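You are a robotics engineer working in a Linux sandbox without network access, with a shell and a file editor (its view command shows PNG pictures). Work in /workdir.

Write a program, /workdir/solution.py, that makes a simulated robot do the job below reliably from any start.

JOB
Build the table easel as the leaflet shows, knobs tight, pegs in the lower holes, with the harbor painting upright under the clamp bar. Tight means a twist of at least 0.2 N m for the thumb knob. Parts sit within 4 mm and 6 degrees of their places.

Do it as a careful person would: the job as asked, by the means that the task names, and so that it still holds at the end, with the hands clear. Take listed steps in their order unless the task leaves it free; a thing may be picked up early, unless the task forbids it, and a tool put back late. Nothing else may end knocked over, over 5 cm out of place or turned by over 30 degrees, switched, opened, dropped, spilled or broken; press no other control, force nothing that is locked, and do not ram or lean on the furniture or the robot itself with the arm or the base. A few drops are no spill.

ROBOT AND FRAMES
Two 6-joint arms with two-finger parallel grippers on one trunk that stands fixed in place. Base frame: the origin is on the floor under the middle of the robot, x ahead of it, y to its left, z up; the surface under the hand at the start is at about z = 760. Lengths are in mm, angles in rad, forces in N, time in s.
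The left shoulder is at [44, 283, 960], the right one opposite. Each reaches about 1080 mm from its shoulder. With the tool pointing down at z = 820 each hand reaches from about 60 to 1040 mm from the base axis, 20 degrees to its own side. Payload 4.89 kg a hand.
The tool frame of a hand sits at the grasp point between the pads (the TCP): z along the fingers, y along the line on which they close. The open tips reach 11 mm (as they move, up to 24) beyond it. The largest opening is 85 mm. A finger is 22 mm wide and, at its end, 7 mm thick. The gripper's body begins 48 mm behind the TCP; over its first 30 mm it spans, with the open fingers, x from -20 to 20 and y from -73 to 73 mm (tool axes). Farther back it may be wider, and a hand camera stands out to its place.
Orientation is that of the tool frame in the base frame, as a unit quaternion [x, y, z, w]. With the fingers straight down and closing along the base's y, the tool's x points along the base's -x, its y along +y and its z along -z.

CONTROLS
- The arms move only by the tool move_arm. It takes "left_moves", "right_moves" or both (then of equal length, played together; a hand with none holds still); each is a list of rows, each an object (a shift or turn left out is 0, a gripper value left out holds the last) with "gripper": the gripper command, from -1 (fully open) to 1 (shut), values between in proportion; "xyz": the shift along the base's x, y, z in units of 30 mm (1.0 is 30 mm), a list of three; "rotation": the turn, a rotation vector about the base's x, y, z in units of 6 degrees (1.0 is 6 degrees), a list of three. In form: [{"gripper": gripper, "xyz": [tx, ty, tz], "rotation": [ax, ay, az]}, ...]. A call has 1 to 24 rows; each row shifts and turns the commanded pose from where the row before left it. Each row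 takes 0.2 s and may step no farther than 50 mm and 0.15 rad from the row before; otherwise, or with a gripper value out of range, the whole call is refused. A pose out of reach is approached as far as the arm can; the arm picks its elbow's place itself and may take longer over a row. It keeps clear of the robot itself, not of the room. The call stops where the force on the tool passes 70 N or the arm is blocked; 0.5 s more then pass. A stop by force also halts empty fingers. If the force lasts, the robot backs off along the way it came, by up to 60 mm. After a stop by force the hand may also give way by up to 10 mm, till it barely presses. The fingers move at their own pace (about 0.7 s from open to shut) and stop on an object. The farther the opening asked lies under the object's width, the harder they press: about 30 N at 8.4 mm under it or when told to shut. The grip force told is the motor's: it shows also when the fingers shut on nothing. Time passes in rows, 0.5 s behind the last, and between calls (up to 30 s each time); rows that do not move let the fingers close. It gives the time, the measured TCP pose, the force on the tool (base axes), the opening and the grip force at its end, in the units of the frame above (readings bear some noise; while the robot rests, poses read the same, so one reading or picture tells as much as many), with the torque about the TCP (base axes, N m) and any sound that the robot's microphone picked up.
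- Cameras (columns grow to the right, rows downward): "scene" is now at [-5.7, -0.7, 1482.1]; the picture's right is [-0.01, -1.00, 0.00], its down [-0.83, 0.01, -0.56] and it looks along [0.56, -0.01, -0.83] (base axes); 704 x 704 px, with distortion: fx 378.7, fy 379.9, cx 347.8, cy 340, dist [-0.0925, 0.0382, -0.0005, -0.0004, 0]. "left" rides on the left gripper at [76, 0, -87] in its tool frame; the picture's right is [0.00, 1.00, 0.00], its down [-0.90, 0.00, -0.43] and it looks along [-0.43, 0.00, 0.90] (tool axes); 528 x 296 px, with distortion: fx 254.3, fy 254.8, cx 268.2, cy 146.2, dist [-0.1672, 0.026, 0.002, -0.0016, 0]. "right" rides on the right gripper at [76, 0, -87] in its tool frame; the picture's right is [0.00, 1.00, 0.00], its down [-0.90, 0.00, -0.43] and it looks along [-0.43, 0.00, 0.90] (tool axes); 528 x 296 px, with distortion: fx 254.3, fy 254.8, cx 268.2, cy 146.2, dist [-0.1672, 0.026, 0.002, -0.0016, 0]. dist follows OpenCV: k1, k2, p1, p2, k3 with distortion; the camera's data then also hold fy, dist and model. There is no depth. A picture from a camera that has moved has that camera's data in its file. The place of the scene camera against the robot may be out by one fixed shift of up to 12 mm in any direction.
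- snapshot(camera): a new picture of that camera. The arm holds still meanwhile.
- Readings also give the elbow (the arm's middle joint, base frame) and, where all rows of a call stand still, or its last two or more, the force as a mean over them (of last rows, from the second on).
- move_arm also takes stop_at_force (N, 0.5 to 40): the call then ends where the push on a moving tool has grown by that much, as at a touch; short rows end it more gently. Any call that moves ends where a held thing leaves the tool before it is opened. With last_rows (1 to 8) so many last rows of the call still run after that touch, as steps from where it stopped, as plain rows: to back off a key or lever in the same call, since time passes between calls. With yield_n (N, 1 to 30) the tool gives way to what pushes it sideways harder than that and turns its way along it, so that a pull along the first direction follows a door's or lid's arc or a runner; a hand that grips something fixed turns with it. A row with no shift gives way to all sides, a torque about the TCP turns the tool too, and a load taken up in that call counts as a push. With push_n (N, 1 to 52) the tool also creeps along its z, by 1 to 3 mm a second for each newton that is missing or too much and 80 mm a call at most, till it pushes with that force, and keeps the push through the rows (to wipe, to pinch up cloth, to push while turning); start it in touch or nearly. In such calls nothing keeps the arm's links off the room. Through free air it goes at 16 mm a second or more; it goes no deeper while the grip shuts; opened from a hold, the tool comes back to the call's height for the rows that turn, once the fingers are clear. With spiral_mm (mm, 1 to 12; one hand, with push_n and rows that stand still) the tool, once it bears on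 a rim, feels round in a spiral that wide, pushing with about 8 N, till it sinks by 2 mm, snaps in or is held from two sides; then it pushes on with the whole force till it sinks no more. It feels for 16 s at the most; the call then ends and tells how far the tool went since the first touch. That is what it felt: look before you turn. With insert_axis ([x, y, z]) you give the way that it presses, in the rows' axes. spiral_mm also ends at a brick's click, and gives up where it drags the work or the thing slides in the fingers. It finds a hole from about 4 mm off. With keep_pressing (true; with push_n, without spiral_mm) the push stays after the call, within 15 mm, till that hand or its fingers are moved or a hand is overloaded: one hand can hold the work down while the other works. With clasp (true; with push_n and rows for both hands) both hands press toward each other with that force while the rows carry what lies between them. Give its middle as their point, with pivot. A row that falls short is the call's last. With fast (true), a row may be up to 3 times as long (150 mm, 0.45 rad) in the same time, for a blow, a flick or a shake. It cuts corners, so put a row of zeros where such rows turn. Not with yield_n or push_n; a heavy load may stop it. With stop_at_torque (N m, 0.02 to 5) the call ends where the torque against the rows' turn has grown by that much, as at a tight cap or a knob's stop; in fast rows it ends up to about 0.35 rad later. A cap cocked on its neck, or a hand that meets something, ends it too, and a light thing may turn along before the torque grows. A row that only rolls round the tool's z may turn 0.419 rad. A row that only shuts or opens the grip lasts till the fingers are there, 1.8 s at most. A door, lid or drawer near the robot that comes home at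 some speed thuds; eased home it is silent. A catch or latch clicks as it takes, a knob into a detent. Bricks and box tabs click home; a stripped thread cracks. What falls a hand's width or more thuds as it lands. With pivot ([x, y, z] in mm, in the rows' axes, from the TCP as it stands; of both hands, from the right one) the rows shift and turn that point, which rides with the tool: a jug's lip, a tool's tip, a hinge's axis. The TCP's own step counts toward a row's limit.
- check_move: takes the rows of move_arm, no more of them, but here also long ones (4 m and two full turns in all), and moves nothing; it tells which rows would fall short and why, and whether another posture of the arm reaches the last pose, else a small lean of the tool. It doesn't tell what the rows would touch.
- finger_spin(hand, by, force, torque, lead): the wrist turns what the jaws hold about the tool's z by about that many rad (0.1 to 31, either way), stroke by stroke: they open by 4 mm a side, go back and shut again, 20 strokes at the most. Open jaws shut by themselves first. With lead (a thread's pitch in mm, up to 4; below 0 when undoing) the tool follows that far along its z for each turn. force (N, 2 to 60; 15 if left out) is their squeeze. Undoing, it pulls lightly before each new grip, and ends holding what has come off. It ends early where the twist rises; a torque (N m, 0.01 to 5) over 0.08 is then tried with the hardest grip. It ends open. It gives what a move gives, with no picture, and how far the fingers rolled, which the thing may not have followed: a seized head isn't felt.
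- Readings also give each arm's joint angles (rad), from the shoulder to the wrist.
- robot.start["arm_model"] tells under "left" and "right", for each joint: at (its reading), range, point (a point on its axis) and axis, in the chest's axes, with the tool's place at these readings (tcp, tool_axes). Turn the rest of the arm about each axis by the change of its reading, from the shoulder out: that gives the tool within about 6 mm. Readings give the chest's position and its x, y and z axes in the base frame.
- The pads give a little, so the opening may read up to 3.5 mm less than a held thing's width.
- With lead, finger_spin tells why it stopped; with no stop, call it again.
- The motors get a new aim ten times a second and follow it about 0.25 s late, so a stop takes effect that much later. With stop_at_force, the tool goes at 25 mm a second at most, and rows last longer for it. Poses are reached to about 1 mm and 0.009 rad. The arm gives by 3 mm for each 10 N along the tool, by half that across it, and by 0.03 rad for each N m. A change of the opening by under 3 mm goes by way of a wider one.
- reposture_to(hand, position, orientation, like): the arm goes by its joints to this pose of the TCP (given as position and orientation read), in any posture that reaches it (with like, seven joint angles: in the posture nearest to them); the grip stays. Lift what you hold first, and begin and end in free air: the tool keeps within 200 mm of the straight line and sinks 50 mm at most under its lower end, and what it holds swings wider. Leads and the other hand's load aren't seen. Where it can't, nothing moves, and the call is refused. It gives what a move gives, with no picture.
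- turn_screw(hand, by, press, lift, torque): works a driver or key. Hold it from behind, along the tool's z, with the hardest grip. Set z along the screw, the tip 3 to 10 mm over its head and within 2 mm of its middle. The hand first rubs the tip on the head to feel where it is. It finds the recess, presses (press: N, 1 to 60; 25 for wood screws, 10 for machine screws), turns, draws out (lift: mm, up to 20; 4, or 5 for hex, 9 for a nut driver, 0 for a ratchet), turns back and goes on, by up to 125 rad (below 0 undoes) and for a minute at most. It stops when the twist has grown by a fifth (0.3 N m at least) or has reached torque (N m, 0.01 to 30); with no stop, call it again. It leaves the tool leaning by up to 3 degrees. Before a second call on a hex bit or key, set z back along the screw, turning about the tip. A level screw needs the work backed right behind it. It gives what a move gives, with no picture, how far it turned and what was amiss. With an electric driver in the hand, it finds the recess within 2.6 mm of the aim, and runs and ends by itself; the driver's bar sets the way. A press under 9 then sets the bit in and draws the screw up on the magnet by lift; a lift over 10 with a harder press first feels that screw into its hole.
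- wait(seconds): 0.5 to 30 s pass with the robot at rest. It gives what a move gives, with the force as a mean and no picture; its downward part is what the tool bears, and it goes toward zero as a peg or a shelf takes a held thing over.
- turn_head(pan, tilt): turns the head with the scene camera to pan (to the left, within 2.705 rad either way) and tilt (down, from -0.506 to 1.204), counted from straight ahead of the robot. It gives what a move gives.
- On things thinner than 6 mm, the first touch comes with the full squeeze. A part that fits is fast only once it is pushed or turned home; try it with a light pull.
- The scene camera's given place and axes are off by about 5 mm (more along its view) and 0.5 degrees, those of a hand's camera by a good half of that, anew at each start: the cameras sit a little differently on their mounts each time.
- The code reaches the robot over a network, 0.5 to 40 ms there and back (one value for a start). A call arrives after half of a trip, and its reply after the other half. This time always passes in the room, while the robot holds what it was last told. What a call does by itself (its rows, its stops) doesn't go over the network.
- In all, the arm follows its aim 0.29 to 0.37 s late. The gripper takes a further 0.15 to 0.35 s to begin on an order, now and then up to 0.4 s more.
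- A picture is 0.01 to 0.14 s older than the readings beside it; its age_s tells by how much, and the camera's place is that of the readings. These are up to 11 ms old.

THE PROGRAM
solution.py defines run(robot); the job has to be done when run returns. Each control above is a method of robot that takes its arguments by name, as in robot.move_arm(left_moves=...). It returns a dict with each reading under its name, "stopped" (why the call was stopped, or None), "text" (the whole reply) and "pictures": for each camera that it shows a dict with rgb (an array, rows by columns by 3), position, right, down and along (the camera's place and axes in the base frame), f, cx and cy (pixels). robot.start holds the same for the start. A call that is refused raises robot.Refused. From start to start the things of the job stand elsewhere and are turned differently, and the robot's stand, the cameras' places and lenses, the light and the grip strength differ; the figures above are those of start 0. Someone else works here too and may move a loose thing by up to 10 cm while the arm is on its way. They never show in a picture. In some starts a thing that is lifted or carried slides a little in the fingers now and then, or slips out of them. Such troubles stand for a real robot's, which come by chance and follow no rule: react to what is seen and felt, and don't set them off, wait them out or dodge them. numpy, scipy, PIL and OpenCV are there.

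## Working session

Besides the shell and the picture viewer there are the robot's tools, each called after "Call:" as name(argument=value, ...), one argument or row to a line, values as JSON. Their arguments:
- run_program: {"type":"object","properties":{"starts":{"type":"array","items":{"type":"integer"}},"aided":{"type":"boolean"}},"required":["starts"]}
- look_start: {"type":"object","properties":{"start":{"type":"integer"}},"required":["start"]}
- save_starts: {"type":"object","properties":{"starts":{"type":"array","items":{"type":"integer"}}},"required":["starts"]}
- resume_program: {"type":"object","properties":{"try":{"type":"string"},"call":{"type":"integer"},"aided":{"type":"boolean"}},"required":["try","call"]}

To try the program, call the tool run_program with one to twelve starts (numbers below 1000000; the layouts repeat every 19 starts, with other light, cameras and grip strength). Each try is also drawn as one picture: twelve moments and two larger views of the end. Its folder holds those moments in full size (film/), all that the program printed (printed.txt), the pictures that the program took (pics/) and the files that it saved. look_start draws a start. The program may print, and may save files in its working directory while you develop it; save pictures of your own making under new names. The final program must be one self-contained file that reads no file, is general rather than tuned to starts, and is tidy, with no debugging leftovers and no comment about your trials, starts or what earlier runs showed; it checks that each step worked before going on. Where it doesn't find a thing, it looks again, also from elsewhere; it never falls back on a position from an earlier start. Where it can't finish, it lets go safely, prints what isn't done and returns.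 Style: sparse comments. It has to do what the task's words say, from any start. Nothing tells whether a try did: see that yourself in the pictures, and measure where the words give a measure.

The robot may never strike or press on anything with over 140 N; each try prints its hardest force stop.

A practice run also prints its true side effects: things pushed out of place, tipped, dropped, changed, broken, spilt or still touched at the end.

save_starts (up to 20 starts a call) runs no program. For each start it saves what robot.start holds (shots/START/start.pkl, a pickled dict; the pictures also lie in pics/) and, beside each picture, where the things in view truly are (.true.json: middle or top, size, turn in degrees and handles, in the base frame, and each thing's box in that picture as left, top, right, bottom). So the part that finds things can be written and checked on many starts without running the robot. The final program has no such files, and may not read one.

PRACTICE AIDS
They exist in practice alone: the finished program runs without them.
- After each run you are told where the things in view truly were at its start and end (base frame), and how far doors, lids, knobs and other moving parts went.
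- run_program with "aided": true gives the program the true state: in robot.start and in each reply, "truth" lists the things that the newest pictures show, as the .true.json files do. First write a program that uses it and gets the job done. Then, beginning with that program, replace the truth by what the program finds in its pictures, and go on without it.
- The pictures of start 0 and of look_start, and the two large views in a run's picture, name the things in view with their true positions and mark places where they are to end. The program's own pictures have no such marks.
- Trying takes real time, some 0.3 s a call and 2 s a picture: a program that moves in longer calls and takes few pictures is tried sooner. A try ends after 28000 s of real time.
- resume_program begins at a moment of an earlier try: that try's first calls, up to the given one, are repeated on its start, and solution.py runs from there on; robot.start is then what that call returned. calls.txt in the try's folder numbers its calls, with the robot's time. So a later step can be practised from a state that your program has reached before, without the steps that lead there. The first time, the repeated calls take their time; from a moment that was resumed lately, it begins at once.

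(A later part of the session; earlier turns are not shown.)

```bash
cd /workdir && cat dev/p8_grasp.py
```

```text
# ---------------------------------------------------------------- choosing grasps

NARROW, RELEASE, ENOUGH = 6.0, 8.0, 4.0
Choice = collections.namedtuple("Choice", "worth arm grasp symmetry")


def lowest(values):
    """The least of the slacks, or the first that is too small."""
    least = 9.0
    for value in values:
        least = min(least, value)
        if least < ENOUGH:
            break
    return least


def taking_slack(arm, T, grasp, things):
    tool = T @ grasp.T if grasp.scoop is None else shifted(T @ grasp.scoop, 1.5 * Z)
    width = grasp.width + grasp.opening
    stations = [(tool, width), (tool, grasp.width), (backed(tool, 25), width), (backed(tool, 60), 85),
                (shifted(tool, 50 * Z), grasp.width)]
    return lowest(arm.slack(T, things, w) for T, w in stations)


def setting_slack(arm, path, grasp, things):
    tools = [T @ grasp.T for T in path]
    stations = [(backed(tools[-1], d), grasp.width + RELEASE) for d in (0, 30, 60)]
    return lowest(arm.slack(T, things, w) for T, w in stations + [(T, grasp.width) for T in tools[:-1]])


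def best_symmetry(arm, part, grasp, slack, T):
    """The way round that suits the arm best, for a part that looks the same in several."""
    options = []
    for S in part.shape.symmetries:
        room = slack(S)
        if room >= ENOUGH:
            q = arm.chain.solve(T @ S @ (grasp.T if grasp.scoop is None else grasp.scoop))
            strain = 0.6 if q is None else 0.3 * abs(q[5]) + 2 * max(0.0, 0.6 - arm.chain.margin(q))
            options.append(Choice(room / 5 - strain - 0.005 * max(0.0, -arm.side * T[1, 3]), arm, grasp, S))
    return max(options, key=lambda choice: choice.worth, default=None)


def way_to_take(cell, part, arm, grasp):
    things = cell.obstacles(without=[part]) + arm.other.parked
    for opening, drawback in ((grasp.opening, 0.0), (NARROW, 2.0))[:2 if grasp.scoop is None else 1]:
        tried = grasp._replace(opening=opening)
        if hand_slack(grasp.T, part.shape.solid, grasp.width + opening) >= 2:
            choice = best_symmetry(arm, part, tried, lambda S: taking_slack(arm, part.T @ S, tried, things), part.T)
            if choice:
                failures = sum(hand is arm and np.less(gap(T, grasp.T), (15, 20)).all() for hand, T in part.failures)
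                return choice._replace(worth=choice.worth - drawback - failures)
    return None


def way_to_set(cell, part, arm, grasp, path):
    if part.shape is KNOB and grasp.T[2, 2] > -0.95:
        return None
    things = cell.obstacles(without=[part]) + arm.other.parked
    return best_symmetry(arm, part, grasp._replace(scoop=None),
                         lambda S: setting_slack(arm, [T @ S for T in path], grasp, things), path[-1])


def plan_direct(cell, part, path):
    """The best grasp with which one hand can both take the part and set it; else None."""
    best, best_worth = None, -np.inf
    for grasp, arm in itertools.product(part.shape.grasps, cell.arms.values()):
        if 3.4 - grasp.cost < best_worth:
            break
        taking = way_to_take(cell, part, arm, grasp)
        setting = taking and way_to_set(cell, part, arm, grasp, path)
        if setting and taking.worth + setting.worth - grasp.cost > best_worth:
            best, best_worth = taking, taking.worth + setting.worth - grasp.cost
    return best


def hands_slack(first, second):
    """The room between two hands on one part, while one comes and the other goes."""
    return lowest(hand_slack(backed(a.T, d), hand_solid(round(b.width)).at(b.T), a.width + RELEASE)
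                  for a, b in ((first, second), (second, first)) for d in (0, 25, 60))


def meeting_places(cell, part, giver, first, second):
    """Poses of the part in the air at which both arms can hold it, best first."""
    things, arms, options = cell.obstacles(without=[part]), (giver, giver.other), []
    random = np.random.default_rng(0)
    for rotation in Rotation.random(2500, random).as_matrix():
        T = lying(part.shape, apply(cell.leaflet.T, random.uniform([-380, -225, 100], [380, -110, 330])), rotation)
        tools = T @ first.T, T @ second.T
        if all(tool[2, 2] < 0.35 and tool[0, 2] > -0.5 for tool in tools):
            joints = [arm.chain.solve(tool) for arm, tool in zip(arms, tools)]
            margin = min(0.6, *(arm.chain.margin(q) for arm, q in zip(arms, joints)))
            if margin > 0.25:
                strain = (T[2, 3] - TABLE) / 600 + gap(T, part.T)[0] / 1500 + 0.05 * sum(abs(q[5]) for q in joints)
                options.append((margin - strain, T, joints))
    places = []
    for _, T, joints in sorted(options, key=lambda option: -option[0]):
        if len(places) < 4 and part.shape.solid.at(T).distance(things) > 30:
            links = [sum(arm.links(q), Boxes()).grown(18) for arm, q in zip(arms, joints)]
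            if lowest(arm.slack(backed(T @ grasp.T, d), things.grown(18) + other, 85) for d in (0, 70)
                      for arm, grasp, other in zip(arms, (first, second), links[::-1])) > 8:
                places.append(T)
    return places


def plan_handover(cell, part, path):
    """A grasp to take the part, one for the other hand that suits its place, and where the hands may meet."""
    pairs, grasps = [], part.shape.grasps
    for giver in cell.arms.values():
        takings = filter(None, (way_to_take(cell, part, giver, grasp) for grasp in grasps))
        settings = filter(None, (way_to_set(cell, part, giver.other, grasp, path) for grasp in grasps if grasp.scoop is None))
        for taking, setting in itertools.product(takings, settings):
            worth = taking.worth + setting.worth - taking.grasp.cost - setting.grasp.cost
            for S in part.shape.symmetries[::max(1, len(part.shape.symmetries) // 4)]:
                pairs.append((worth, taking, setting.grasp._replace(T=S @ setting.grasp.T)))
    pairs.sort(key=lambda pair: -pair[0])
    roomy = ((worth + room / 5, taking, second) for worth, taking, second in pairs
             if (room := hands_slack(taking.grasp, second)) >= ENOUGH)
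    for _, taking, second in sorted(itertools.islice(roomy, 30), key=lambda pair: -pair[0])[:10]:
        places = meeting_places(cell, part, taking.arm, taking.grasp, second)
        if places:
            return taking, second, places
    return None


def plan_relay(cell, part, path):
    """A grasp to take the part, and places to put it down from which a hand can finish; else None."""
    grasps, arms, here, things = part.shape.grasps, cell.arms.values(), part.T, cell.obstacles(without=[part])
    takings = filter(None, (way_to_take(cell, part, arm, grasp) for grasp in grasps for arm in arms))
    suited = [(arm, grasp) for arm in arms
              for grasp in itertools.islice((g for g in grasps if way_to_set(cell, part, arm, g, path)), 4)]
    for taking in sorted(takings, key=lambda choice: choice.grasp.cost - choice.worth)[:4]:
        rotations, places = resting_rotations(part.shape, inv(taking.grasp.T), 1), []
        for T in itertools.islice(free_places(cell, part, rotations[:3], vec(cell.base.middle[0], 0, TABLE), 16), 200):
            part.T = T
            if (len(places) < 3 and setting_slack(taking.arm, [shifted(T, 45 * Z), T], taking.grasp, things) >= ENOUGH
                    and any(way_to_take(cell, part, arm, grasp) for arm, grasp in suited)):
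                places.append(T)
            part.T = here
        if places:
            return taking, places
    return None


def free_places(cell, part, rotations, near, room):
    """Poses in which the part would lie free on the table, on a board or on the back of the base, nearest first."""
    table = pose(vec(*cell.leaflet.T[:2, 3], TABLE), turn(Z, heading(cell.leaflet.T[:3, 0])))
    surfaces = [(table, (-560, 560), (-300 if part is cell.base else -275, -15))]
    if part is not cell.base:
        surfaces.append((cell.base.T, (-130, 130), (20, 86)))
        surfaces += [(T @ pose(8 * Z), (-140, 140), (-117, 117)) for T in cell.boards]
    spots = [(spot, frame, x, y) for frame, x, y in surfaces for spot in apply(frame, level_grid(x, y, 0, 11.0).reshape(-1, 3))]
    things, solid = cell.obstacles(without=[part], table=False), part.solid().at(inv(part.T))
    for (spot, frame, x, y), rotation in itertools.product(sorted(spots, key=lambda s: np.linalg.norm(s[0] - near)), rotations):
        T = lying(part.shape, spot, rotation)
        corners = solid.at(inv(frame) @ T).corners()
        low, high = corners.min(0), corners.max(0)
        if x[0] < low[0] and high[0] < x[1] and y[0] < low[1] and high[1] < y[1]:
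            space = box((low[0] - room, high[0] + room), (low[1] - room, high[1] + room), (3, 70), frame)
            if space.distance(things, 1.0) > 0:
                yield shifted(T, -low[2] * Z)


def resting_rotations(shape, grip, attitudes=2):
    """The ways to lay a held part down, those first in which the hand comes most nearly from above."""
    options = []
    for attitude, yaw in itertools.product(shape.attitudes[:attitudes], range(0, 360, 45)):
        rotation = min((turn(Z, yaw) @ attitude @ S[:3, :3] for S in shape.symmetries), key=lambda R: R[2] @ grip[2, :3])
        tool = rotation @ grip[:3, :3].T
        options.append((tool[2, 2] + 0.2 * tool[0, 0], rotation))
    return [rotation for _, rotation in sorted(options, key=lambda option: option[0])[:6]]


# ---------------------------------------------------------------- taking and putting down

STEADY, SLID = (1.2, 0.4, 1.2, 0.4, 0.7, 0.4), (3, 0.6, 3, 0.7, 5, 0.7)


def check_grip(arm, views):
    """Measures how the part lies in the hand; tells whether it was seen there."""
    part, pad = arm.held, inv(arm.grip) @ pose((0, 0, 15))
    starts = [np.eye(4)] + [small(np.r_[x, 0, z, 0, np.radians(tilt), 0]) for x, z, tilt in (
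        (0, 6, 0), (6, 0, 0), (-6, 0, 0), (0, 0, 8), (0, 0, -8))]
    fit = Fit(part, part.T, views, STEADY, (6, 3, 2.5), pad)
    slid = max((Fit(part, part.T @ pad @ D @ inv(pad), views, SLID, (12, 6, 3, 2.5), pad) for D in starts),
               key=lambda fit: fit.merit)
    if slid.merit > fit.merit + 15 + 0.03 * fit.length:
        log("slid", fit.merit, slid.merit)
        fit = slid
    log("grip", part.name, fit, part.T)
    if fit.good:
        arm.grip = inv(arm.tool) @ fit.T
        part.move(fit.T)
    return fit.good


def stays_put(cell, arm, part):
    """A last look before the fingers get near; tells whether the part is still there."""
    fit = Fit(part, part.T, cell.snap(arm), (0.7, 0.7, 0.4, 0.7, 0.7, 0.7), (6, 3, 2.5))
    log("last look", part.name, fit, part.T)
    if fit.good:
        part.move(fit.T)
    return not fit.refuted


def pinch(arm, part, grasp):
    """Brings the fingers around the part and shuts them; tells whether they hold it as meant."""
    tool = part.T @ grasp.T
    arm.settle(backed(tool, 28))
    stopped = arm.slide(28 * tool[:3, 2], 2.5, stop_at_force=4.0)
    log("descent", stopped and "stopped", gap(arm.tool, tool))
    if gap(arm.tool, tool)[0] > 3.0:
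        return False
    if stopped:
        arm.slide(-1.5 * tool[:3, 2])
    else:
        arm.settle(tool, within=0.7)
    width = arm.shut()
    log("shut", width, grasp.width, arm.read("contact_force"))
    if not max(0.8, grasp.width - 4.0) < width < grasp.width + 2.0:
        arm.open_to(max(width, grasp.width) + grasp.opening)
        return False
    arm.held, arm.held_width = part, width
    arm.grip = shifted(inv(grasp.T), apply(inv(arm.tool), tool[:3, 3]) * (1, 0, 1))
    return True


def scoop(arm, part, grasp):
    """Slips one finger under a thin thing's edge, pinches it and swings it up; tells whether it came along."""
    tool = part.T @ grasp.scoop
    inward = unit(tool[:3, 2] * (1, 1, 0))
    arm.settle(shifted(tool, 5 * Z - 10 * inward))
    stopped = arm.slide(-7.5 * Z, 0.5, stop_at_force=2.0)
    log("scoop down", stopped and "stopped", arm.tool[:3, 3] - tool[:3, 3], arm.read("contact_force"))
    arm.slide(0.8 * Z)
    stopped = arm.slide(inward * (1.5 + (tool[:3, 3] - arm.tool[:3, 3]) @ inward), 1.0, stop_at_force=4.0)
    log("scoop in", stopped and "stopped", arm.tool[:3, 3] - tool[:3, 3], arm.read("contact_force"))
    arm.cell.snap(arm, arm.other)
    log("scoop shut", arm.shut(), arm.read("contact_force"))
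    arm.slide(75 * Z + 18 * inward, 4.0)
    width = float(arm.read("width"))
    log("scoop up", width, arm.read("contact_force"))
    if width < 0.8:
        arm.open_to(SCOOP_OPENING)
        return False
    arm.held, arm.held_width, arm.grip = part, min(width, grasp.width), inv(grasp.T)
    return True


def take(cell, arm, part, grasp):
    """Takes a lying part; tells whether the hand has it."""
    meant = grasp.T if grasp.scoop is None else grasp.scoop
    arm.other.park()
    arm.open_to(85)
    arm.travel(backed(part.T @ meant, 60))
    if not stays_put(cell, arm, part):
        return False
    arm.open_to(grasp.width + grasp.opening)
    arm.glide(backed(part.T @ meant, 32))
    if stays_put(cell, arm, part) and (pinch if grasp.scoop is None else scoop)(arm, part, grasp):
        return True
    arm.slide(-45 * arm.tool[:3, 2], 8.0)
    return False


def lift(arm, height=50.0):
    arm.slide(8 * Z, 3.0, stop_at_force=25.0)
    arm.slide((height - 8) * Z, 12.0)


def let_go(arm):
    arm.held = None
    arm.open_to(arm.width + RELEASE + 1)
    arm.slide(-20 * arm.tool[:3, 2], 4.0, stop_at_force=10.0)
    arm.slide(-40 * arm.tool[:3, 2], 15.0)


def hand_over(cell, giver, grasp, places):
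    part, taker = giver.held, giver.other
    if not giver.travel_to_any([T @ inv(giver.grip) for T in places]):
        raise Trouble(f"the {part.name} cannot be handed over")
    for _ in range(3):
        views = cell.look(taker, [part], part.middle, 200, 80)
        check_grip(giver, views + cell.snap(giver))
        taker.travel(backed(part.T @ grasp.T, 75))
        check_grip(giver, views[-1:] + cell.snap(giver, taker))
        taker.open_to(grasp.width + RELEASE + 2)
        if pinch(taker, part, grasp._replace(opening=RELEASE)):
            let_go(giver)
            return taker
        taker.slide(-70 * taker.tool[:3, 2], 8.0)
    raise Trouble(f"the {part.name} could not be handed over")


def pick_up(cell, part, taking):
    part.T = part.T @ taking.symmetry
    log("plan", part.name, taking.arm.name, taking.worth, taking.grasp.cost, taking.grasp.opening, taking.grasp.T)
    part.failures.append((taking.arm, taking.grasp.T))
    if not take(cell, taking.arm, part, taking.grasp):
        return False
    lift(taking.arm)
    part.failures.pop()
    checkpoint(cell, "lifted " + part.name)
    return True


def fetch(cell, part, path):
    """Gets the part into a hand with a grasp that suits the path to its place; gives that hand."""
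    for _ in range(6):
        cell.inspect(part)
        if taking := plan_direct(cell, part, path):
            if pick_up(cell, part, taking):
                return taking.arm
        elif plan := plan_handover(cell, part, path):
            taking, second, places = plan
            if pick_up(cell, part, taking):
                return hand_over(cell, taking.arm, second, places)
        elif plan := plan_relay(cell, part, path):
            taking, places = plan
            if pick_up(cell, part, taking):
                set_down(cell, taking.arm, places)
        else:
            raise Trouble(f"the {part.name} cannot be grasped where it lies")
    raise Trouble(f"the {part.name} could not be taken")


def set_down(cell, arm, places):
    """Puts the held part down at the first of the places that the hand can reach."""
    part, grasp = arm.held, Grasp(inv(arm.grip), arm.held_width)
    things = cell.obstacles(without=[part])
    fingers = (pads(arm.width) + linkage(arm.width)).at(grasp.T)
    places = (shifted(T, max(0.0, TABLE + 4.5 - fingers.at(T).corners()[:, 2].min()) * Z) for T in places)
    suitable = (T for T in places if setting_slack(arm, [shifted(T, 45 * Z), T], grasp, things) >= ENOUGH)
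    if not arm.travel_to_any([shifted(T @ grasp.T, 45 * Z) for T in itertools.islice(suitable, 6)]):
        raise Trouble(f"there is no place to put the {part.name} down")
    arm.slide(-54 * Z, 2.0, stop_at_force=3.0 if part.shape is not BASE else 9.0)
    let_go(arm)


def free_hands(cell, keep=False):
    """Draws the hands back from where they were stopped and, unless told to keep it, puts down what they hold."""
    for arm in cell.arms.values():
        part = arm.held
        if part and not keep:
            set_down(cell, arm, free_places(cell, part, resting_rotations(part.shape, arm.grip), part.middle, 14))
        elif not part and arm.clearance(arm.tool, cell.obstacles()) < 16:
            arm.open_to(max(arm.width, arm.held_width + RELEASE))
            arm.slide(-60 * arm.tool[:3, 2], 4.0, stop_at_force=10.0)
```

```bash
cd /workdir && cat dev/p9_job.py
```

```text
# ---------------------------------------------------------------- joining parts

STANDOFF, HOVER, TIGHT, ATTEMPTS = 42.0, 9.0, 0.35, 5
ON_TABLE, MOUNTED, WATCHED = (4, 4, 0.8, 0.1, 0.1, 2), (2, 2, 1.5, 0.3, 0.3, 0.4), (0.6, 0.6, 0.6, 0.1, 0.1, 0.15)


class Joint:
    """Where a part goes. mouth() is a frame at the place of first contact, with z along the way out."""

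    def __init__(self, part, owner, guides, mouth, depth, seat=np.eye(4), span=40.0, push=8.0, play=0.4):
        self.part, self.owner, self.guides, self.mouth = part, owner, guides, mouth
        self.seat, self.depth, self.span, self.push, self.play = seat, depth, span, push, play

    def at(self, height):
        """The part's pose at this height over its seat."""
        return self.mouth() @ pose((0, 0, height - self.depth)) @ self.seat

    def path(self):
        return [self.at(h) for h in np.linspace(self.depth + STANDOFF, 0, 3 + int(self.depth / 40))]

    def offset(self):
        return self.mouth()[:3, :3].T @ (self.part.T[:3, 3] - self.at(0)[:3, 3])

    def height(self):
        return self.offset()[2]

    def tilt(self):
        return min(gap(self.part.T @ S, self.at(0))[1] for S in self.part.shape.symmetries)

    def near(self):
        return np.hypot(*self.offset()[:2]) < 15 and self.height() < self.depth + STANDOFF + 15

    def engaged(self):
        return np.hypot(*self.offset()[:2]) < 4.0 and self.height() < self.depth - 1 and self.tilt() < 9

    def home(self):
        return self.engaged() and abs(self.height()) < 2.6 and abs(self.offset()[0]) < 3.0

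    def pivot(self, guide):
        """A frame with the guide's axes at the mouth."""
        return pose(apply(inv(guide.T), self.mouth()[:3, 3]))

    def focus(self):
        return self.mouth()[:3, 3] + 30 * Z * (self.part.shape is PAINTING)

    def side(self):
        """The direction from which the joint is best seen."""
        return self.mouth()[:3, :3] @ (-Y if self.part.shape is PAINTING else Z)

    def look(self, cell, arm, parts):
        return cell.look(arm, parts, self.focus(), 170 + self.span / 2, self.span, 2, self.side())


def measure(cell, joint):
    """Takes the exact place of what the part is to be joined to."""
    for _ in range(3):
        arm = cell.free_arm(joint.part.middle)
        arm.other.park()
        views = joint.look(cell, arm, joint.guides)
        base_seen = cell.track(cell.base, views, ON_TABLE)
        if all([base_seen if guide is cell.base else cell.track(guide, views, MOUNTED, joint.pivot(guide))
                for guide in joint.guides]):
            return
        cell.inspect(cell.base)
    raise Trouble(f"the place for the {joint.part.name} is not to be seen")


def bring(cell, joint, arm):
    """Carries the part to a stand over its place, and brings the other hand's camera there to watch."""
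    part, watcher = joint.part, arm.other
    watcher.park()
    choice = way_to_set(cell, part, arm, Grasp(inv(arm.grip), arm.held_width), joint.path())
    if choice is None:
        raise Trouble(f"the {part.name} cannot be brought to its place with this grasp")
    arm.grip = arm.grip @ inv(choice.symmetry)
    part.T = arm.tool @ arm.grip
    tools = [T @ inv(arm.grip) for T in joint.path()]
    arm.travel(tools[0])
    swept = sum((arm.solid_at(T) + arm.load().at(T) for T in tools + [backed(tools[-1], 60)]), Boxes())
    near = joint.at(joint.depth + HOVER)
    here, part.T = part.T, near
    spots = cell.viewpoints(watcher, joint.guides + [part], joint.focus(), 170 + joint.span / 2, joint.span,
                            [(near @ inv(arm.grip) @ MOUNT)[:3, 3]], swept, arm.solid_at(near @ inv(arm.grip)), joint.side())
    part.T = here
    watcher.open_to(85)
    watcher.travel_to_any(spots)


def align(cell, joint, arm):
    """Comes nearer as both cameras confirm the part and its place; tells whether the place is still there."""
    planned = None
    for _ in range(6):
        if planned is None or max(gap(planned, arm.grip)) > 4:
            bring(cell, joint, arm)
            planned = arm.grip
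        else:
            arm.settle(joint.at(joint.depth + HOVER) @ inv(arm.grip), joint.mouth()[:3, 3], 0.8)
        views, before = cell.snap(arm, arm.other), joint.offset()
        check_grip(arm, views)
        fits = [Fit(guide, guide.T, views, WATCHED, (6, 3, 2.5), joint.pivot(guide)) for guide in joint.guides]
        for guide, fit in zip(joint.guides, fits):
            log("still", guide.name, fit, guide.T)
            if fit.good:
                guide.move(fit.T)
        if not any(fit.good for fit in fits) and Fit(cell.base, cell.base.T, views, MOUNTED, (4, 2.5)).refuted:
            return False
        surprise = np.linalg.norm(joint.offset() - before)
        log("align", surprise, joint.offset() - joint.depth * Z, joint.tilt())
        if joint.height() < joint.depth + 2 * HOVER and surprise < 1.2:
            break
    return True


def trials(joint, arm, pitch):
    """Holds the part just over its mouth: first at the middle, then at spots on two rings around that."""
    mouth = joint.mouth()
    for ring, count in ((0, 1), (1, 6), (2, 10)):
        for k in range(count):
            aside = mouth[:3, :3] @ turn(Z, 360 * k / count) @ X * ring * pitch
            arm.settle(shifted(joint.at(joint.depth + 2.5), aside) @ inv(arm.grip), mouth[:3, 3], 0.45)
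            yield mouth[:3, 2]
            arm.slide(mouth[:3, 2] * (joint.depth + 2.5 - joint.height()), 2.0)


def enter(joint, arm):
    """Feels the part into the mouth of its place; tells whether it went in."""
    way = min(joint.depth, 7.0)
    for out in trials(joint, arm, 1.0):
        stopped = arm.slide(-out * (joint.height() - joint.depth + way), 0.8, stop_at_force=3.0)
        log("enter", stopped and "stopped", joint.offset() - joint.depth * Z, arm.read("contact_force"), arm.read("ft_torque"))
        if joint.height() < joint.depth - way + 2.5:
            return True
    return False


def catch_thread(joint, arm):
    """Turns the knob on the end of its stud till a light pull no longer lifts it; tells whether it has caught."""
    arm.other.park()
    for out in trials(joint, arm, 1.4):
        met = arm.slide(-out * (joint.height() - 1), 0.7, stop_at_force=2.0)
        log("touch", met and "stopped", joint.offset(), arm.read("contact_force"))
        if met:
            axis, start = pose(joint.part.middle), arm.aim
            degrees = min(110.0, np.degrees(arm.joints[5] - arm.chain.limits[5, 0]) - 10)
            arm.play([axis @ pose(rotation=turn(out, -angle)) @ inv(axis) @ start
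                      for angle in np.linspace(0, degrees, 15)[1:]], push_n=4.0)
            arm.aim, before = arm.tool, joint.height()
            arm.slide(5 * out, 0.7, stop_at_force=3.0)
            log("pull", before, joint.offset(), arm.read("contact_force"), arm.read("ft_torque"))
            if joint.height() < before + 2:
                return True
    return False


def drive(joint, arm):
    """Slides the part home, giving way to the side where it binds; tells whether it was felt to arrive."""
    out = joint.mouth()[:3, 2]
    for push in joint.push * np.linspace(1, 2, 5):
        stopped = joint.height() > 8 and arm.slide(-out * (joint.height() - 6), 3.0, stop_at_force=push)
        stopped = stopped or arm.slide(-out * (joint.height() + 8), 0.9, stop_at_force=push)
        log("home", stopped and "stopped", joint.offset(), arm.read("contact_force"), arm.read("ft_torque"))
        if not stopped or joint.height() < 3:
            return bool(stopped)
        force = arm.read("contact_force")
        arm.slide(2 * out + np.clip(0.35 * (force - out * (force @ out)), -1.5, 1.5))
    return False


def screw(cell, joint, arm):
    """Turns the knob down its stud; tells whether the twist rose to tight at the bottom."""
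    seat, arm.held = arm.tool[2, 3] - joint.height(), None
    arm.open_to(arm.width + RELEASE)
    arm.settle(pose(vec(*joint.part.middle[:2], arm.tool[2, 3]), axes(arm.tool[:3, 1], -Z)))
    for _ in range(4):
        reply = cell.call("finger_spin", hand=arm.name, by=20.0, torque=TIGHT, lead=1.0)
        log("spin", reply["stopped"], reply["text"].split("fingers rolled")[-1][:9].strip(), arm.tool[:3, 3], arm.tool[2, 3] - seat)
        arm.aim = arm.tool
        if reply["stopped"]:
            break
    tight = "twist" in (reply["stopped"] or "") and arm.tool[2, 3] < seat + 4
    joint.part.T = joint.at(0)
    arm.slide(40 * Z)
    return tight


def finish(cell, joint, arm):
    """Takes a part that has begun to enter the rest of the way and lets go; tells whether it was felt to be home."""
    if joint.part.shape is KNOB:
        return screw(cell, joint, arm)
    felt = drive(joint, arm)
    cell.snap(arm.other)
    let_go(arm)
    return felt


def attach(cell, joint, arm):
    aligned = align(cell, joint, arm)
    checkpoint(cell, "aligned " + joint.part.name)
    if aligned and (catch_thread if joint.part.shape is KNOB else enter)(joint, arm):
        return finish(cell, joint, arm)
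    arm.other.park()
    arm.glide(joint.path()[0] @ inv(arm.grip), 8.0)
    raise Trouble(f"the {joint.part.name} did not go in" if aligned else "the easel has moved")


def follow_up(cell, joint):
    """Takes hold again of a part that stopped short of its seat, and finishes it."""
    part = joint.part
    taking = plan_direct(cell, part, [part.T, joint.at(0)])
    if taking is None:
        raise Trouble(f"the {part.name} is stuck out of reach")
    part.T = part.T @ taking.symmetry
    return take(cell, taking.arm, part, taking.grasp) and finish(cell, joint, taking.arm)


def seated(cell, joint, felt):
    """Looks whether the part is in its place; it counts as lost if it is not on the way there either."""
    part, views = joint.part, cell.snap(*cell.arms.values())
    about, spread = inv(joint.at(0)) @ joint.mouth(), (1.0 + joint.play, 1.5, 3, *[joint.play] * 3)
    for again in (False, True):
        if again:
            arm = cell.free_arm(part.middle)
            arm.other.park()
            views = joint.look(cell, arm, [part]) if part.shape in (POST, PAINTING) else cell.look(
                arm, [part], part.middle, 170 + joint.span / 2, 2 * joint.span)
            cell.track(cell.base, views, ON_TABLE)
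        fit = max((Fit(part, joint.at(height), views, spread, (8, 4, 2.5), about)
                   for height in np.arange(0, joint.depth, 5)), key=lambda fit: fit.merit)
        log("seat", part.name, fit, joint.at(0))
        if fit.good or (again and felt and not fit.refuted):
            part.lost = False
            part.move(fit.T if fit.good else joint.at(0))
            log("result", joint.offset(), joint.tilt())
            if joint.home():
                return True
    part.lost = part.lost or not fit.good
    return False


def attempt_joint(cell, joint):
    """One attempt at the joint, from wherever the part now is; tells whether it is done."""
    part = joint.part
    if part.lost and part.shape is not KNOB and joint.near() and seated(cell, joint, False):
        return True
    if cell.holder(part) is None and not part.lost and joint.engaged():
        felt = follow_up(cell, joint)
    else:
        measure(cell, joint)
        felt = attach(cell, joint, cell.holder(part) or fetch(cell, part, joint.path()))
    return seated(cell, joint, felt) and (felt or part.shape is not KNOB)


def mount(cell, joint):
    part = joint.part
    for attempt in range(ATTEMPTS):
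        try:
            if attempt:
                free_hands(cell, keep=attempt % 2 or part is cell.painting)
            if attempt_joint(cell, joint):
                part.placed = True
                joint.owner.carried.append(part)
                return
        except Trouble as trouble:
            print(f"Trying again: {trouble}.")
    raise Trouble(f"the {part.name} is not in its place")


def face_front(cell):
    """Turns the base, by the rail that is screwed to it, till its front can be worked on."""
    base, home = cell.base, apply(cell.leaflet.T, (0, -165, 0))
    rotations = [turn(Z, yaw) @ cell.leaflet.T[:3, :3] for yaw in (0, -10, 10)]
    for _ in range(ATTEMPTS):
        if angle_of(base.T[:3, :3].T @ rotations[0]) < 25 and np.linalg.norm(base.middle - home) < 90:
            return
        try:
            places = list(itertools.islice(free_places(cell, base, rotations, home, 8), 12))
            if not places:
                return
            set_down(cell, fetch(cell, base, [shifted(places[0], 45 * Z), places[0]]), places)
        except Trouble as trouble:
            print(f"Trying again: {trouble}.")
            free_hands(cell)
        cell.inspect(base)


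def along_posts(cell, height):
    """A frame midway between the posts, this far from their lower ends."""
    left, right = sorted(cell.posts, key=lambda post: apply(inv(cell.rail.T), post.middle)[0])
    ends = [apply(post.T, height * Z) for post in (left, right)]
    z = unit(left.T[:3, 2] + right.T[:3, 2])
    return pose(np.mean(ends, 0), axes(np.cross(z, ends[1] - ends[0]), z))


def peg_hole(cell, post):
    front = -post.T[:3, 1] * np.sign(post.T[:3, 1] @ cell.rail.T[:3, 1])
    return pose(apply(post.T, PEG_HOLE * Z) + 7 * front, axes(post.T[:3, 2], front))


def joints(cell):
    """The leaflet's steps in their order."""
    base, rail, posts = cell.base, cell.rail, cell.posts

    def on(part, frame):
        return lambda: part.T @ frame

    def tops():
        return along_posts(cell, POST_LENGTH)

    def shelf():
        return along_posts(cell, PAINTING_AT) @ pose((0, -8.5, 0), turn(X, 15)) @ pose(8 * Z)

    steps = [Joint(rail, base, [base], on(base, pose(STUD_HEIGHT * Z)), STUD_HEIGHT, span=125)]
    studs = sorted((vec(side * STUD_X, 0, STUD_HEIGHT) for side in (1, -1)), key=lambda stud: -abs(apply(base.T, stud)[1]))
    knobs = sorted(cell.knobs, key=lambda knob: np.linalg.norm(knob.middle - apply(base.T, studs[0])))
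    for knob, stud in zip(knobs, studs):
        steps.append(Joint(knob, rail, [base], on(base, pose(stud)), STUD_HEIGHT - FLANGE, span=60))
    for post, side in zip(posts, (1, -1)):
        steps.append(Joint(post, rail, [rail], on(rail, MOUTH @ pose(side * POST_X * X)), SOCKET_DEPTH, push=12))
    for peg, post in zip(cell.pegs, posts):
        steps.append(Joint(peg, post, [post], functools.partial(peg_hole, cell, post), 24, pose(24 * Z, turn(X, -90)), push=4, play=2))
    return steps + [
        Joint(cell.ledge, rail, posts, tops, POST_LENGTH - LEDGE_AT, span=70, push=6, play=1.5),
        Joint(cell.painting, rail, posts, shelf, 8, pose(rotation=turn(X, -15)) @ pose(51 * Z, turn(X, 90)), 90, 2.5, 2),
        Joint(cell.clamp, rail, posts, tops, POST_LENGTH - CLAMP_AT, span=70, push=4, play=1.5),
        Joint(cell.top, rail, posts, tops, TOP_DEPTH, span=70, push=10, play=1.5)]


def review(cell, steps):
    """A last look at the whole easel from both sides; a part that is plainly not in its place is not done."""
    views = []
    for arm in cell.arms.values():
        arm.other.park()
        views += cell.look(arm, [joint.part for joint in steps], cell.ledge.middle, 300, 200, 1, -cell.rail.T[:3, 1])
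    cell.track(cell.base, views, ON_TABLE)
    for joint in steps:
        fit = Fit(joint.part, joint.part.T, views, MOUNTED, (4, 2.5))
        log("review", joint.part.name, fit, joint.part.T)
        joint.part.placed = fit.length < 100 or fit.support > 0.6 * fit.proof


def withdraw(cell):
    for step in (functools.partial(free_hands, cell), *(arm.park for arm in cell.arms.values())):
        try:
            step()
        except Trouble as trouble:
            print(f"While withdrawing: {trouble}.")


def run(robot):
    cell = Cell(robot)
    try:
        if not restore(cell):
            cell.survey()
        steps = joints(cell)
        for joint in steps:
            if not joint.part.placed:
                checkpoint(cell, joint.part.name)
                if joint.part is cell.posts[0]:
                    face_front(cell)
                mount(cell, joint)
        checkpoint(cell, "end")
        review(cell, steps)
    except Trouble as trouble:
        print(f"Giving up: {trouble}.")
    withdraw(cell)
    missing = [part.name for part in cell.parts[1:] if not part.placed]
    print("Not in place: " + ", ".join(missing) + "." if missing else "The easel is built.")
```

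```bash
cd /workdir && cat dev/p6_arm.py
```

```text
# ---------------------------------------------------------------- arms

class Arm:
    def __init__(self, cell, name):
        self.cell, self.name = cell, name
        self.side = 1 if name == "left" else -1
        self.chain = Chain(cell.robot.start["arm_model"][name], np.array(cell.reading["chest position"]))
        self.link_solids = self.chain.solids()
        self.camera = Camera()
        self.aim, self.parking = self.tool, pose((420, 420 * self.side, 1010), DOWN)
        self.parked = self.solid_at(self.parking).grown(14)
        self.held, self.grip, self.held_width = None, np.eye(4), 0.0

    def read(self, what):
        return np.array(self.cell.reading[f"{self.name}_{what}"], float)

    @property
    def other(self):
        return self.cell.arms["right" if self.name == "left" else "left"]

    @property
    def tool(self):
        return pose(self.read("position"), Rotation.from_quat(self.read("orientation")).as_matrix())

    @property
    def width(self):
        return int(np.clip(np.round(self.read("width")), 0, 85))

    @property
    def joints(self):
        return self.read("joint angles")[Chain.MOVING]

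    def links(self, q):
        frames = self.chain.links(q)
        return [solid.at(frames[i]) for i, solid in self.link_solids]

    def solid(self):
        return sum(self.links(self.joints), hand_solid(self.width).at(self.tool))

    def solid_at(self, tool):
        q = self.chain.solve(tool)
        return sum([] if q is None else self.links(q), hand_solid(self.width).at(tool))

    def surroundings(self, without=(), other_arm=True):
        things = self.cell.obstacles(without=(self.held, *without))
        return things + self.other.solid().grown(14) if other_arm else things

    def clearance(self, tool, things, width=None, q=None, load=None):
        """The least gap between the arm at this pose and the given things; very negative when out of reach."""
        q = self.chain.solve(tool) if q is None else q
        if self.chain.margin(q) < 0.04:
            return -100.0
        upper, fore, *wrist = self.links(q)
        hand = hand_solid(self.width if width is None else width).at(tool)
        if load is not None:
            hand += load.at(tool)
        return min(hand.distance(things), sum(wrist, fore).distance(things) - 8, 3 * hand.distance(fore + upper) - 12)

    def slack(self, tool, things, width):
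        """Like clearance, but the pads may come four times as near."""
        q = self.chain.solve(tool)
        if self.chain.margin(q) < 0.12:
            return -100.0
        upper, fore, *wrist = self.links(q)
        return min(hand_slack(tool, things, width), sum(wrist, fore).distance(things) - 10,
                   HOUSING.at(tool).distance(fore + upper) - 12)

    def load(self):
        return self.held.solid().at(inv(self.tool)) if self.held else None

    def command(self, rows, **options):
        stopped = self.cell.call("move_arm", **{self.name + "_moves": rows}, **options)["stopped"]
        if stopped or gap(self.aim, self.tool)[0] > 8:
            self.aim = self.tool
        self.confirm_hold()
        return stopped

    def play(self, poses, **options):
        """Runs through the poses; gives the reason if it was stopped."""
        for first in range(0, len(poses), 24):
            rows = []
            for T in poses[first:first + 24]:
                rows.append({"xyz": ((T[:3, 3] - self.aim[:3, 3]) / 30).tolist(),
                             "rotation": (np.degrees(rotvec(T[:3, :3] @ self.aim[:3, :3].T)) / 6).tolist()})
                self.aim = T
            stopped = self.command(rows, **options)
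            if stopped:
                return stopped
        return None

    def trim(self):
        """Takes in half of the arm's present error; all of it would set the sticking joints hunting."""
        self.aim = between(self.aim, self.tool, 0.5)

    def glide(self, goal, step=20.0, **options):
        self.trim()
        return self.play(straight(self.aim, goal, step), **options)

    def slide(self, shift, step=20.0, **options):
        return self.play(straight(self.aim, shifted(self.aim, shift), step), **options)

    def settle(self, goal, point=None, within=0.5):
        """Goes to the goal and works off what the point that rides with the tool is then out by."""
        point = goal[:3, 3] if point is None else point
        self.trim()
        self.play(straight(self.aim, goal, 10.0) + [goal])
        for _ in range(3):
            miss = point - apply(self.tool @ inv(goal), point)
            if np.linalg.norm(miss) < within:
                break
            self.play([shifted(self.aim, 0.7 * miss)] * 2)

    def open_to(self, width):
        self.command([{"gripper": float(np.clip((42.5 - width) / 43.2, -1, 1)) if width < 85 else -1.0}])

    def shut(self):
        self.command([{"gripper": 1.0}])
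        return float(self.read("width"))

    def confirm_hold(self):
        if self.held and self.read("width") < self.held_width - min(3.0, 0.6 * self.held_width):
            part, self.held = self.held, None
            part.lost = True
            raise Trouble(f"the {part.name} slipped out of the fingers")

    def leg(self, start, goal, free):
        """Poses along a line, with the wrist turning the way that its joints allow; None if it is not free."""
        qa, qb = self.chain.solve(start), self.chain.solve(goal)
        if qa is None or qb is None:
            return None
        count = int(max(2, gap(start, goal)[0] / 28, np.abs(qb - qa)[3:].sum() / 0.11)) + 1
        poses = [None] * count
        for i in sorted(range(count), key=lambda i: (i % 4 != 2, i)):
            s = (i + 1) / count
            blend = qa + (qb - qa) * s
            T = pose(start[:3, 3] + (goal[:3, 3] - start[:3, 3]) * s, self.chain.forward(blend)[:3, :3])
            q = self.chain.solve(T)
            if q is None or np.abs(q - blend).max() > 1.0 or not free(T, q):
                return None
            poses[i] = T
        return poses[:-1] + [goal]

    def escapes(self, end, free, random):
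        """Poses around a tight spot that can be reached from it."""
        shifts = (random.uniform([-150, -100, -20], [20, 100, 120]) - random.uniform(0, 110) * end[:3, 2] for _ in range(200))
        spots = (shifted(end, shift * random.uniform(0.4, 1)) for shift in shifts)
        return list(itertools.islice((T for T in spots if free(T) and self.leg(end, T, free)), 8)) or [end]

    def detours(self, start, goal, free):
        yield []
        top = max(start[2, 3], goal[2, 3])
        for rise, back in [(0, 0), (50, 0), (0, 90), (120, 0), (60, 90), (200, 0), (130, 130), (280, 50)]:
            ends = [pose(vec(T[0, 3] - back, T[1, 3], top + rise), T[:3, :3]) for T in (start, goal)]
            yield ends
            yield ends[:1]
            yield ends[1:]
        random = np.random.default_rng(0)
        escapes = [self.escapes(T, free, random) for T in (start, goal)]
        for _ in range(120):
            outs = [spots[random.integers(len(spots))] for spots in escapes]
            middle = pose(random.uniform([420, -250, 930], [680, 250, 1180]) + 200 * self.side * Y,
                          turn(Z, random.uniform(-90, 90)) @ DOWN)
            yield outs if random.random() < 0.3 else [outs[0], middle, outs[1]]

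    def route(self, goal):
        things, load, start = self.surroundings(), self.load(), self.tool
        ends = [(T[:3, 3], self.clearance(T, things, load=load)) for T in (start, goal)]
        if ends[1][1] < 0:
            return None

        def free(T, q=None):
            margin = min(max(room, -4) - 1 + 0.1 * np.linalg.norm(T[:3, 3] - end) for end, room in ends)
            return self.clearance(T, things, q=q, load=load) >= min(16.0, margin)

        for detour in self.detours(start, goal, free):
            if not all(free(T) for T in detour):
                continue
            legs = []
            for a, b in zip([start] + detour, detour + [goal]):
                if max(gap(a, b)) > 0.01:
                    legs.append(self.leg(a, b, free))
                    if legs[-1] is None:
                        break
            else:
                return legs
        return None

    def ease_out(self):
        """Feels its way out of a spot that is too tight for any route to start from."""
        things, load = self.surroundings(), self.load()
        shifts = [10 * unit(way) for way in itertools.product((-1, 0, 1), repeat=3) if any(way)]
        for _ in range(5):
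            if self.clearance(self.tool, things, load=load) > -4:
                return
            best = max(shifts, key=lambda shift: self.clearance(shifted(self.tool, shift), things, load=load) + 0.2 * shift[2])
            log("ease out", self.name, self.clearance(self.tool, things, load=load), best)
            if self.slide(best, 2.5, stop_at_force=5.0):
                return

    def travel_to_any(self, goals):
        """Goes to the first of the goals to which there is a free way; tells whether there was one."""
        self.ease_out()
        for goal in goals[:8]:
            legs = self.route(goal)
            if legs is not None:
                self.follow(legs, goal)
                return True
        return False

    def travel(self, goal):
        if not self.travel_to_any([goal]):
            raise Trouble(f"the {self.name} hand has no free way")

    def follow(self, legs, goal):
        self.trim()
        poses = [self.aim]
        for leg in legs:
            for i, T in enumerate(leg):
                poses += straight(poses[-1], T, 15.0 if i in (0, len(leg) - 1) else 45.0)
            poses.append(poses[-1])
        stopped = self.play(poses[1:])
        off, tilt = gap(self.tool, goal)
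        if stopped or off > 8 or tilt > 3:
            self.cell.call("wait", seconds=1.0)
            self.confirm_hold()
            raise Trouble(f"the {self.name} hand did not arrive ({stopped or 'it fell short'})")

    def park(self):
        """Makes way for the other arm; with a load it stays over the table."""
        if self.held:
            spots = [apply(self.cell.leaflet.T, (-self.side * aside, -190, up)) for aside in (400, 320) for up in (200, 280)]
            goals = [pose(spot, turn(Z, yaw) @ self.tool[:3, :3]) for spot in spots for yaw in (0, 35 * self.side)]
        else:
            goals = [self.parking]
        if max(gap(self.tool, goals[0])) > 10 and not self.travel_to_any(goals):
            raise Trouble(f"the {self.name} hand cannot make way")


def hand_slack(tool, things, width):
    return min(4 * pads(round(width)).at(tool).distance(things, 5), (linkage(round(width)) + HOUSING).at(tool).distance(things, 20))


def backed(tool, distance):
    return shifted(tool, -distance * tool[:3, 2])


def between(A, B, share):
    twist = Rotation.from_rotvec(rotvec(B[:3, :3] @ A[:3, :3].T) * share).as_matrix()
    return pose(A[:3, 3] + (B[:3, 3] - A[:3, 3]) * share, twist @ A[:3, :3])


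def straight(start, goal, step):
    distance, degrees = gap(start, goal)
    count = int(max(distance / step, degrees / min(8.0, 0.4 * step))) + 1
    return [between(start, goal, (i + 1) / count) for i in range(count)]


def looking_at(target, yaw, tilt, distance):
    """The tool pose whose camera looks at the target, leaning from the vertical toward the heading yaw."""
    rotation = turn(Z, yaw) @ turn(Y, CAMERA_PITCH - tilt) @ DOWN
    return pose(target - rotation @ (MOUNT[:3, 2] * distance + CAMERA_AT), rotation)
```

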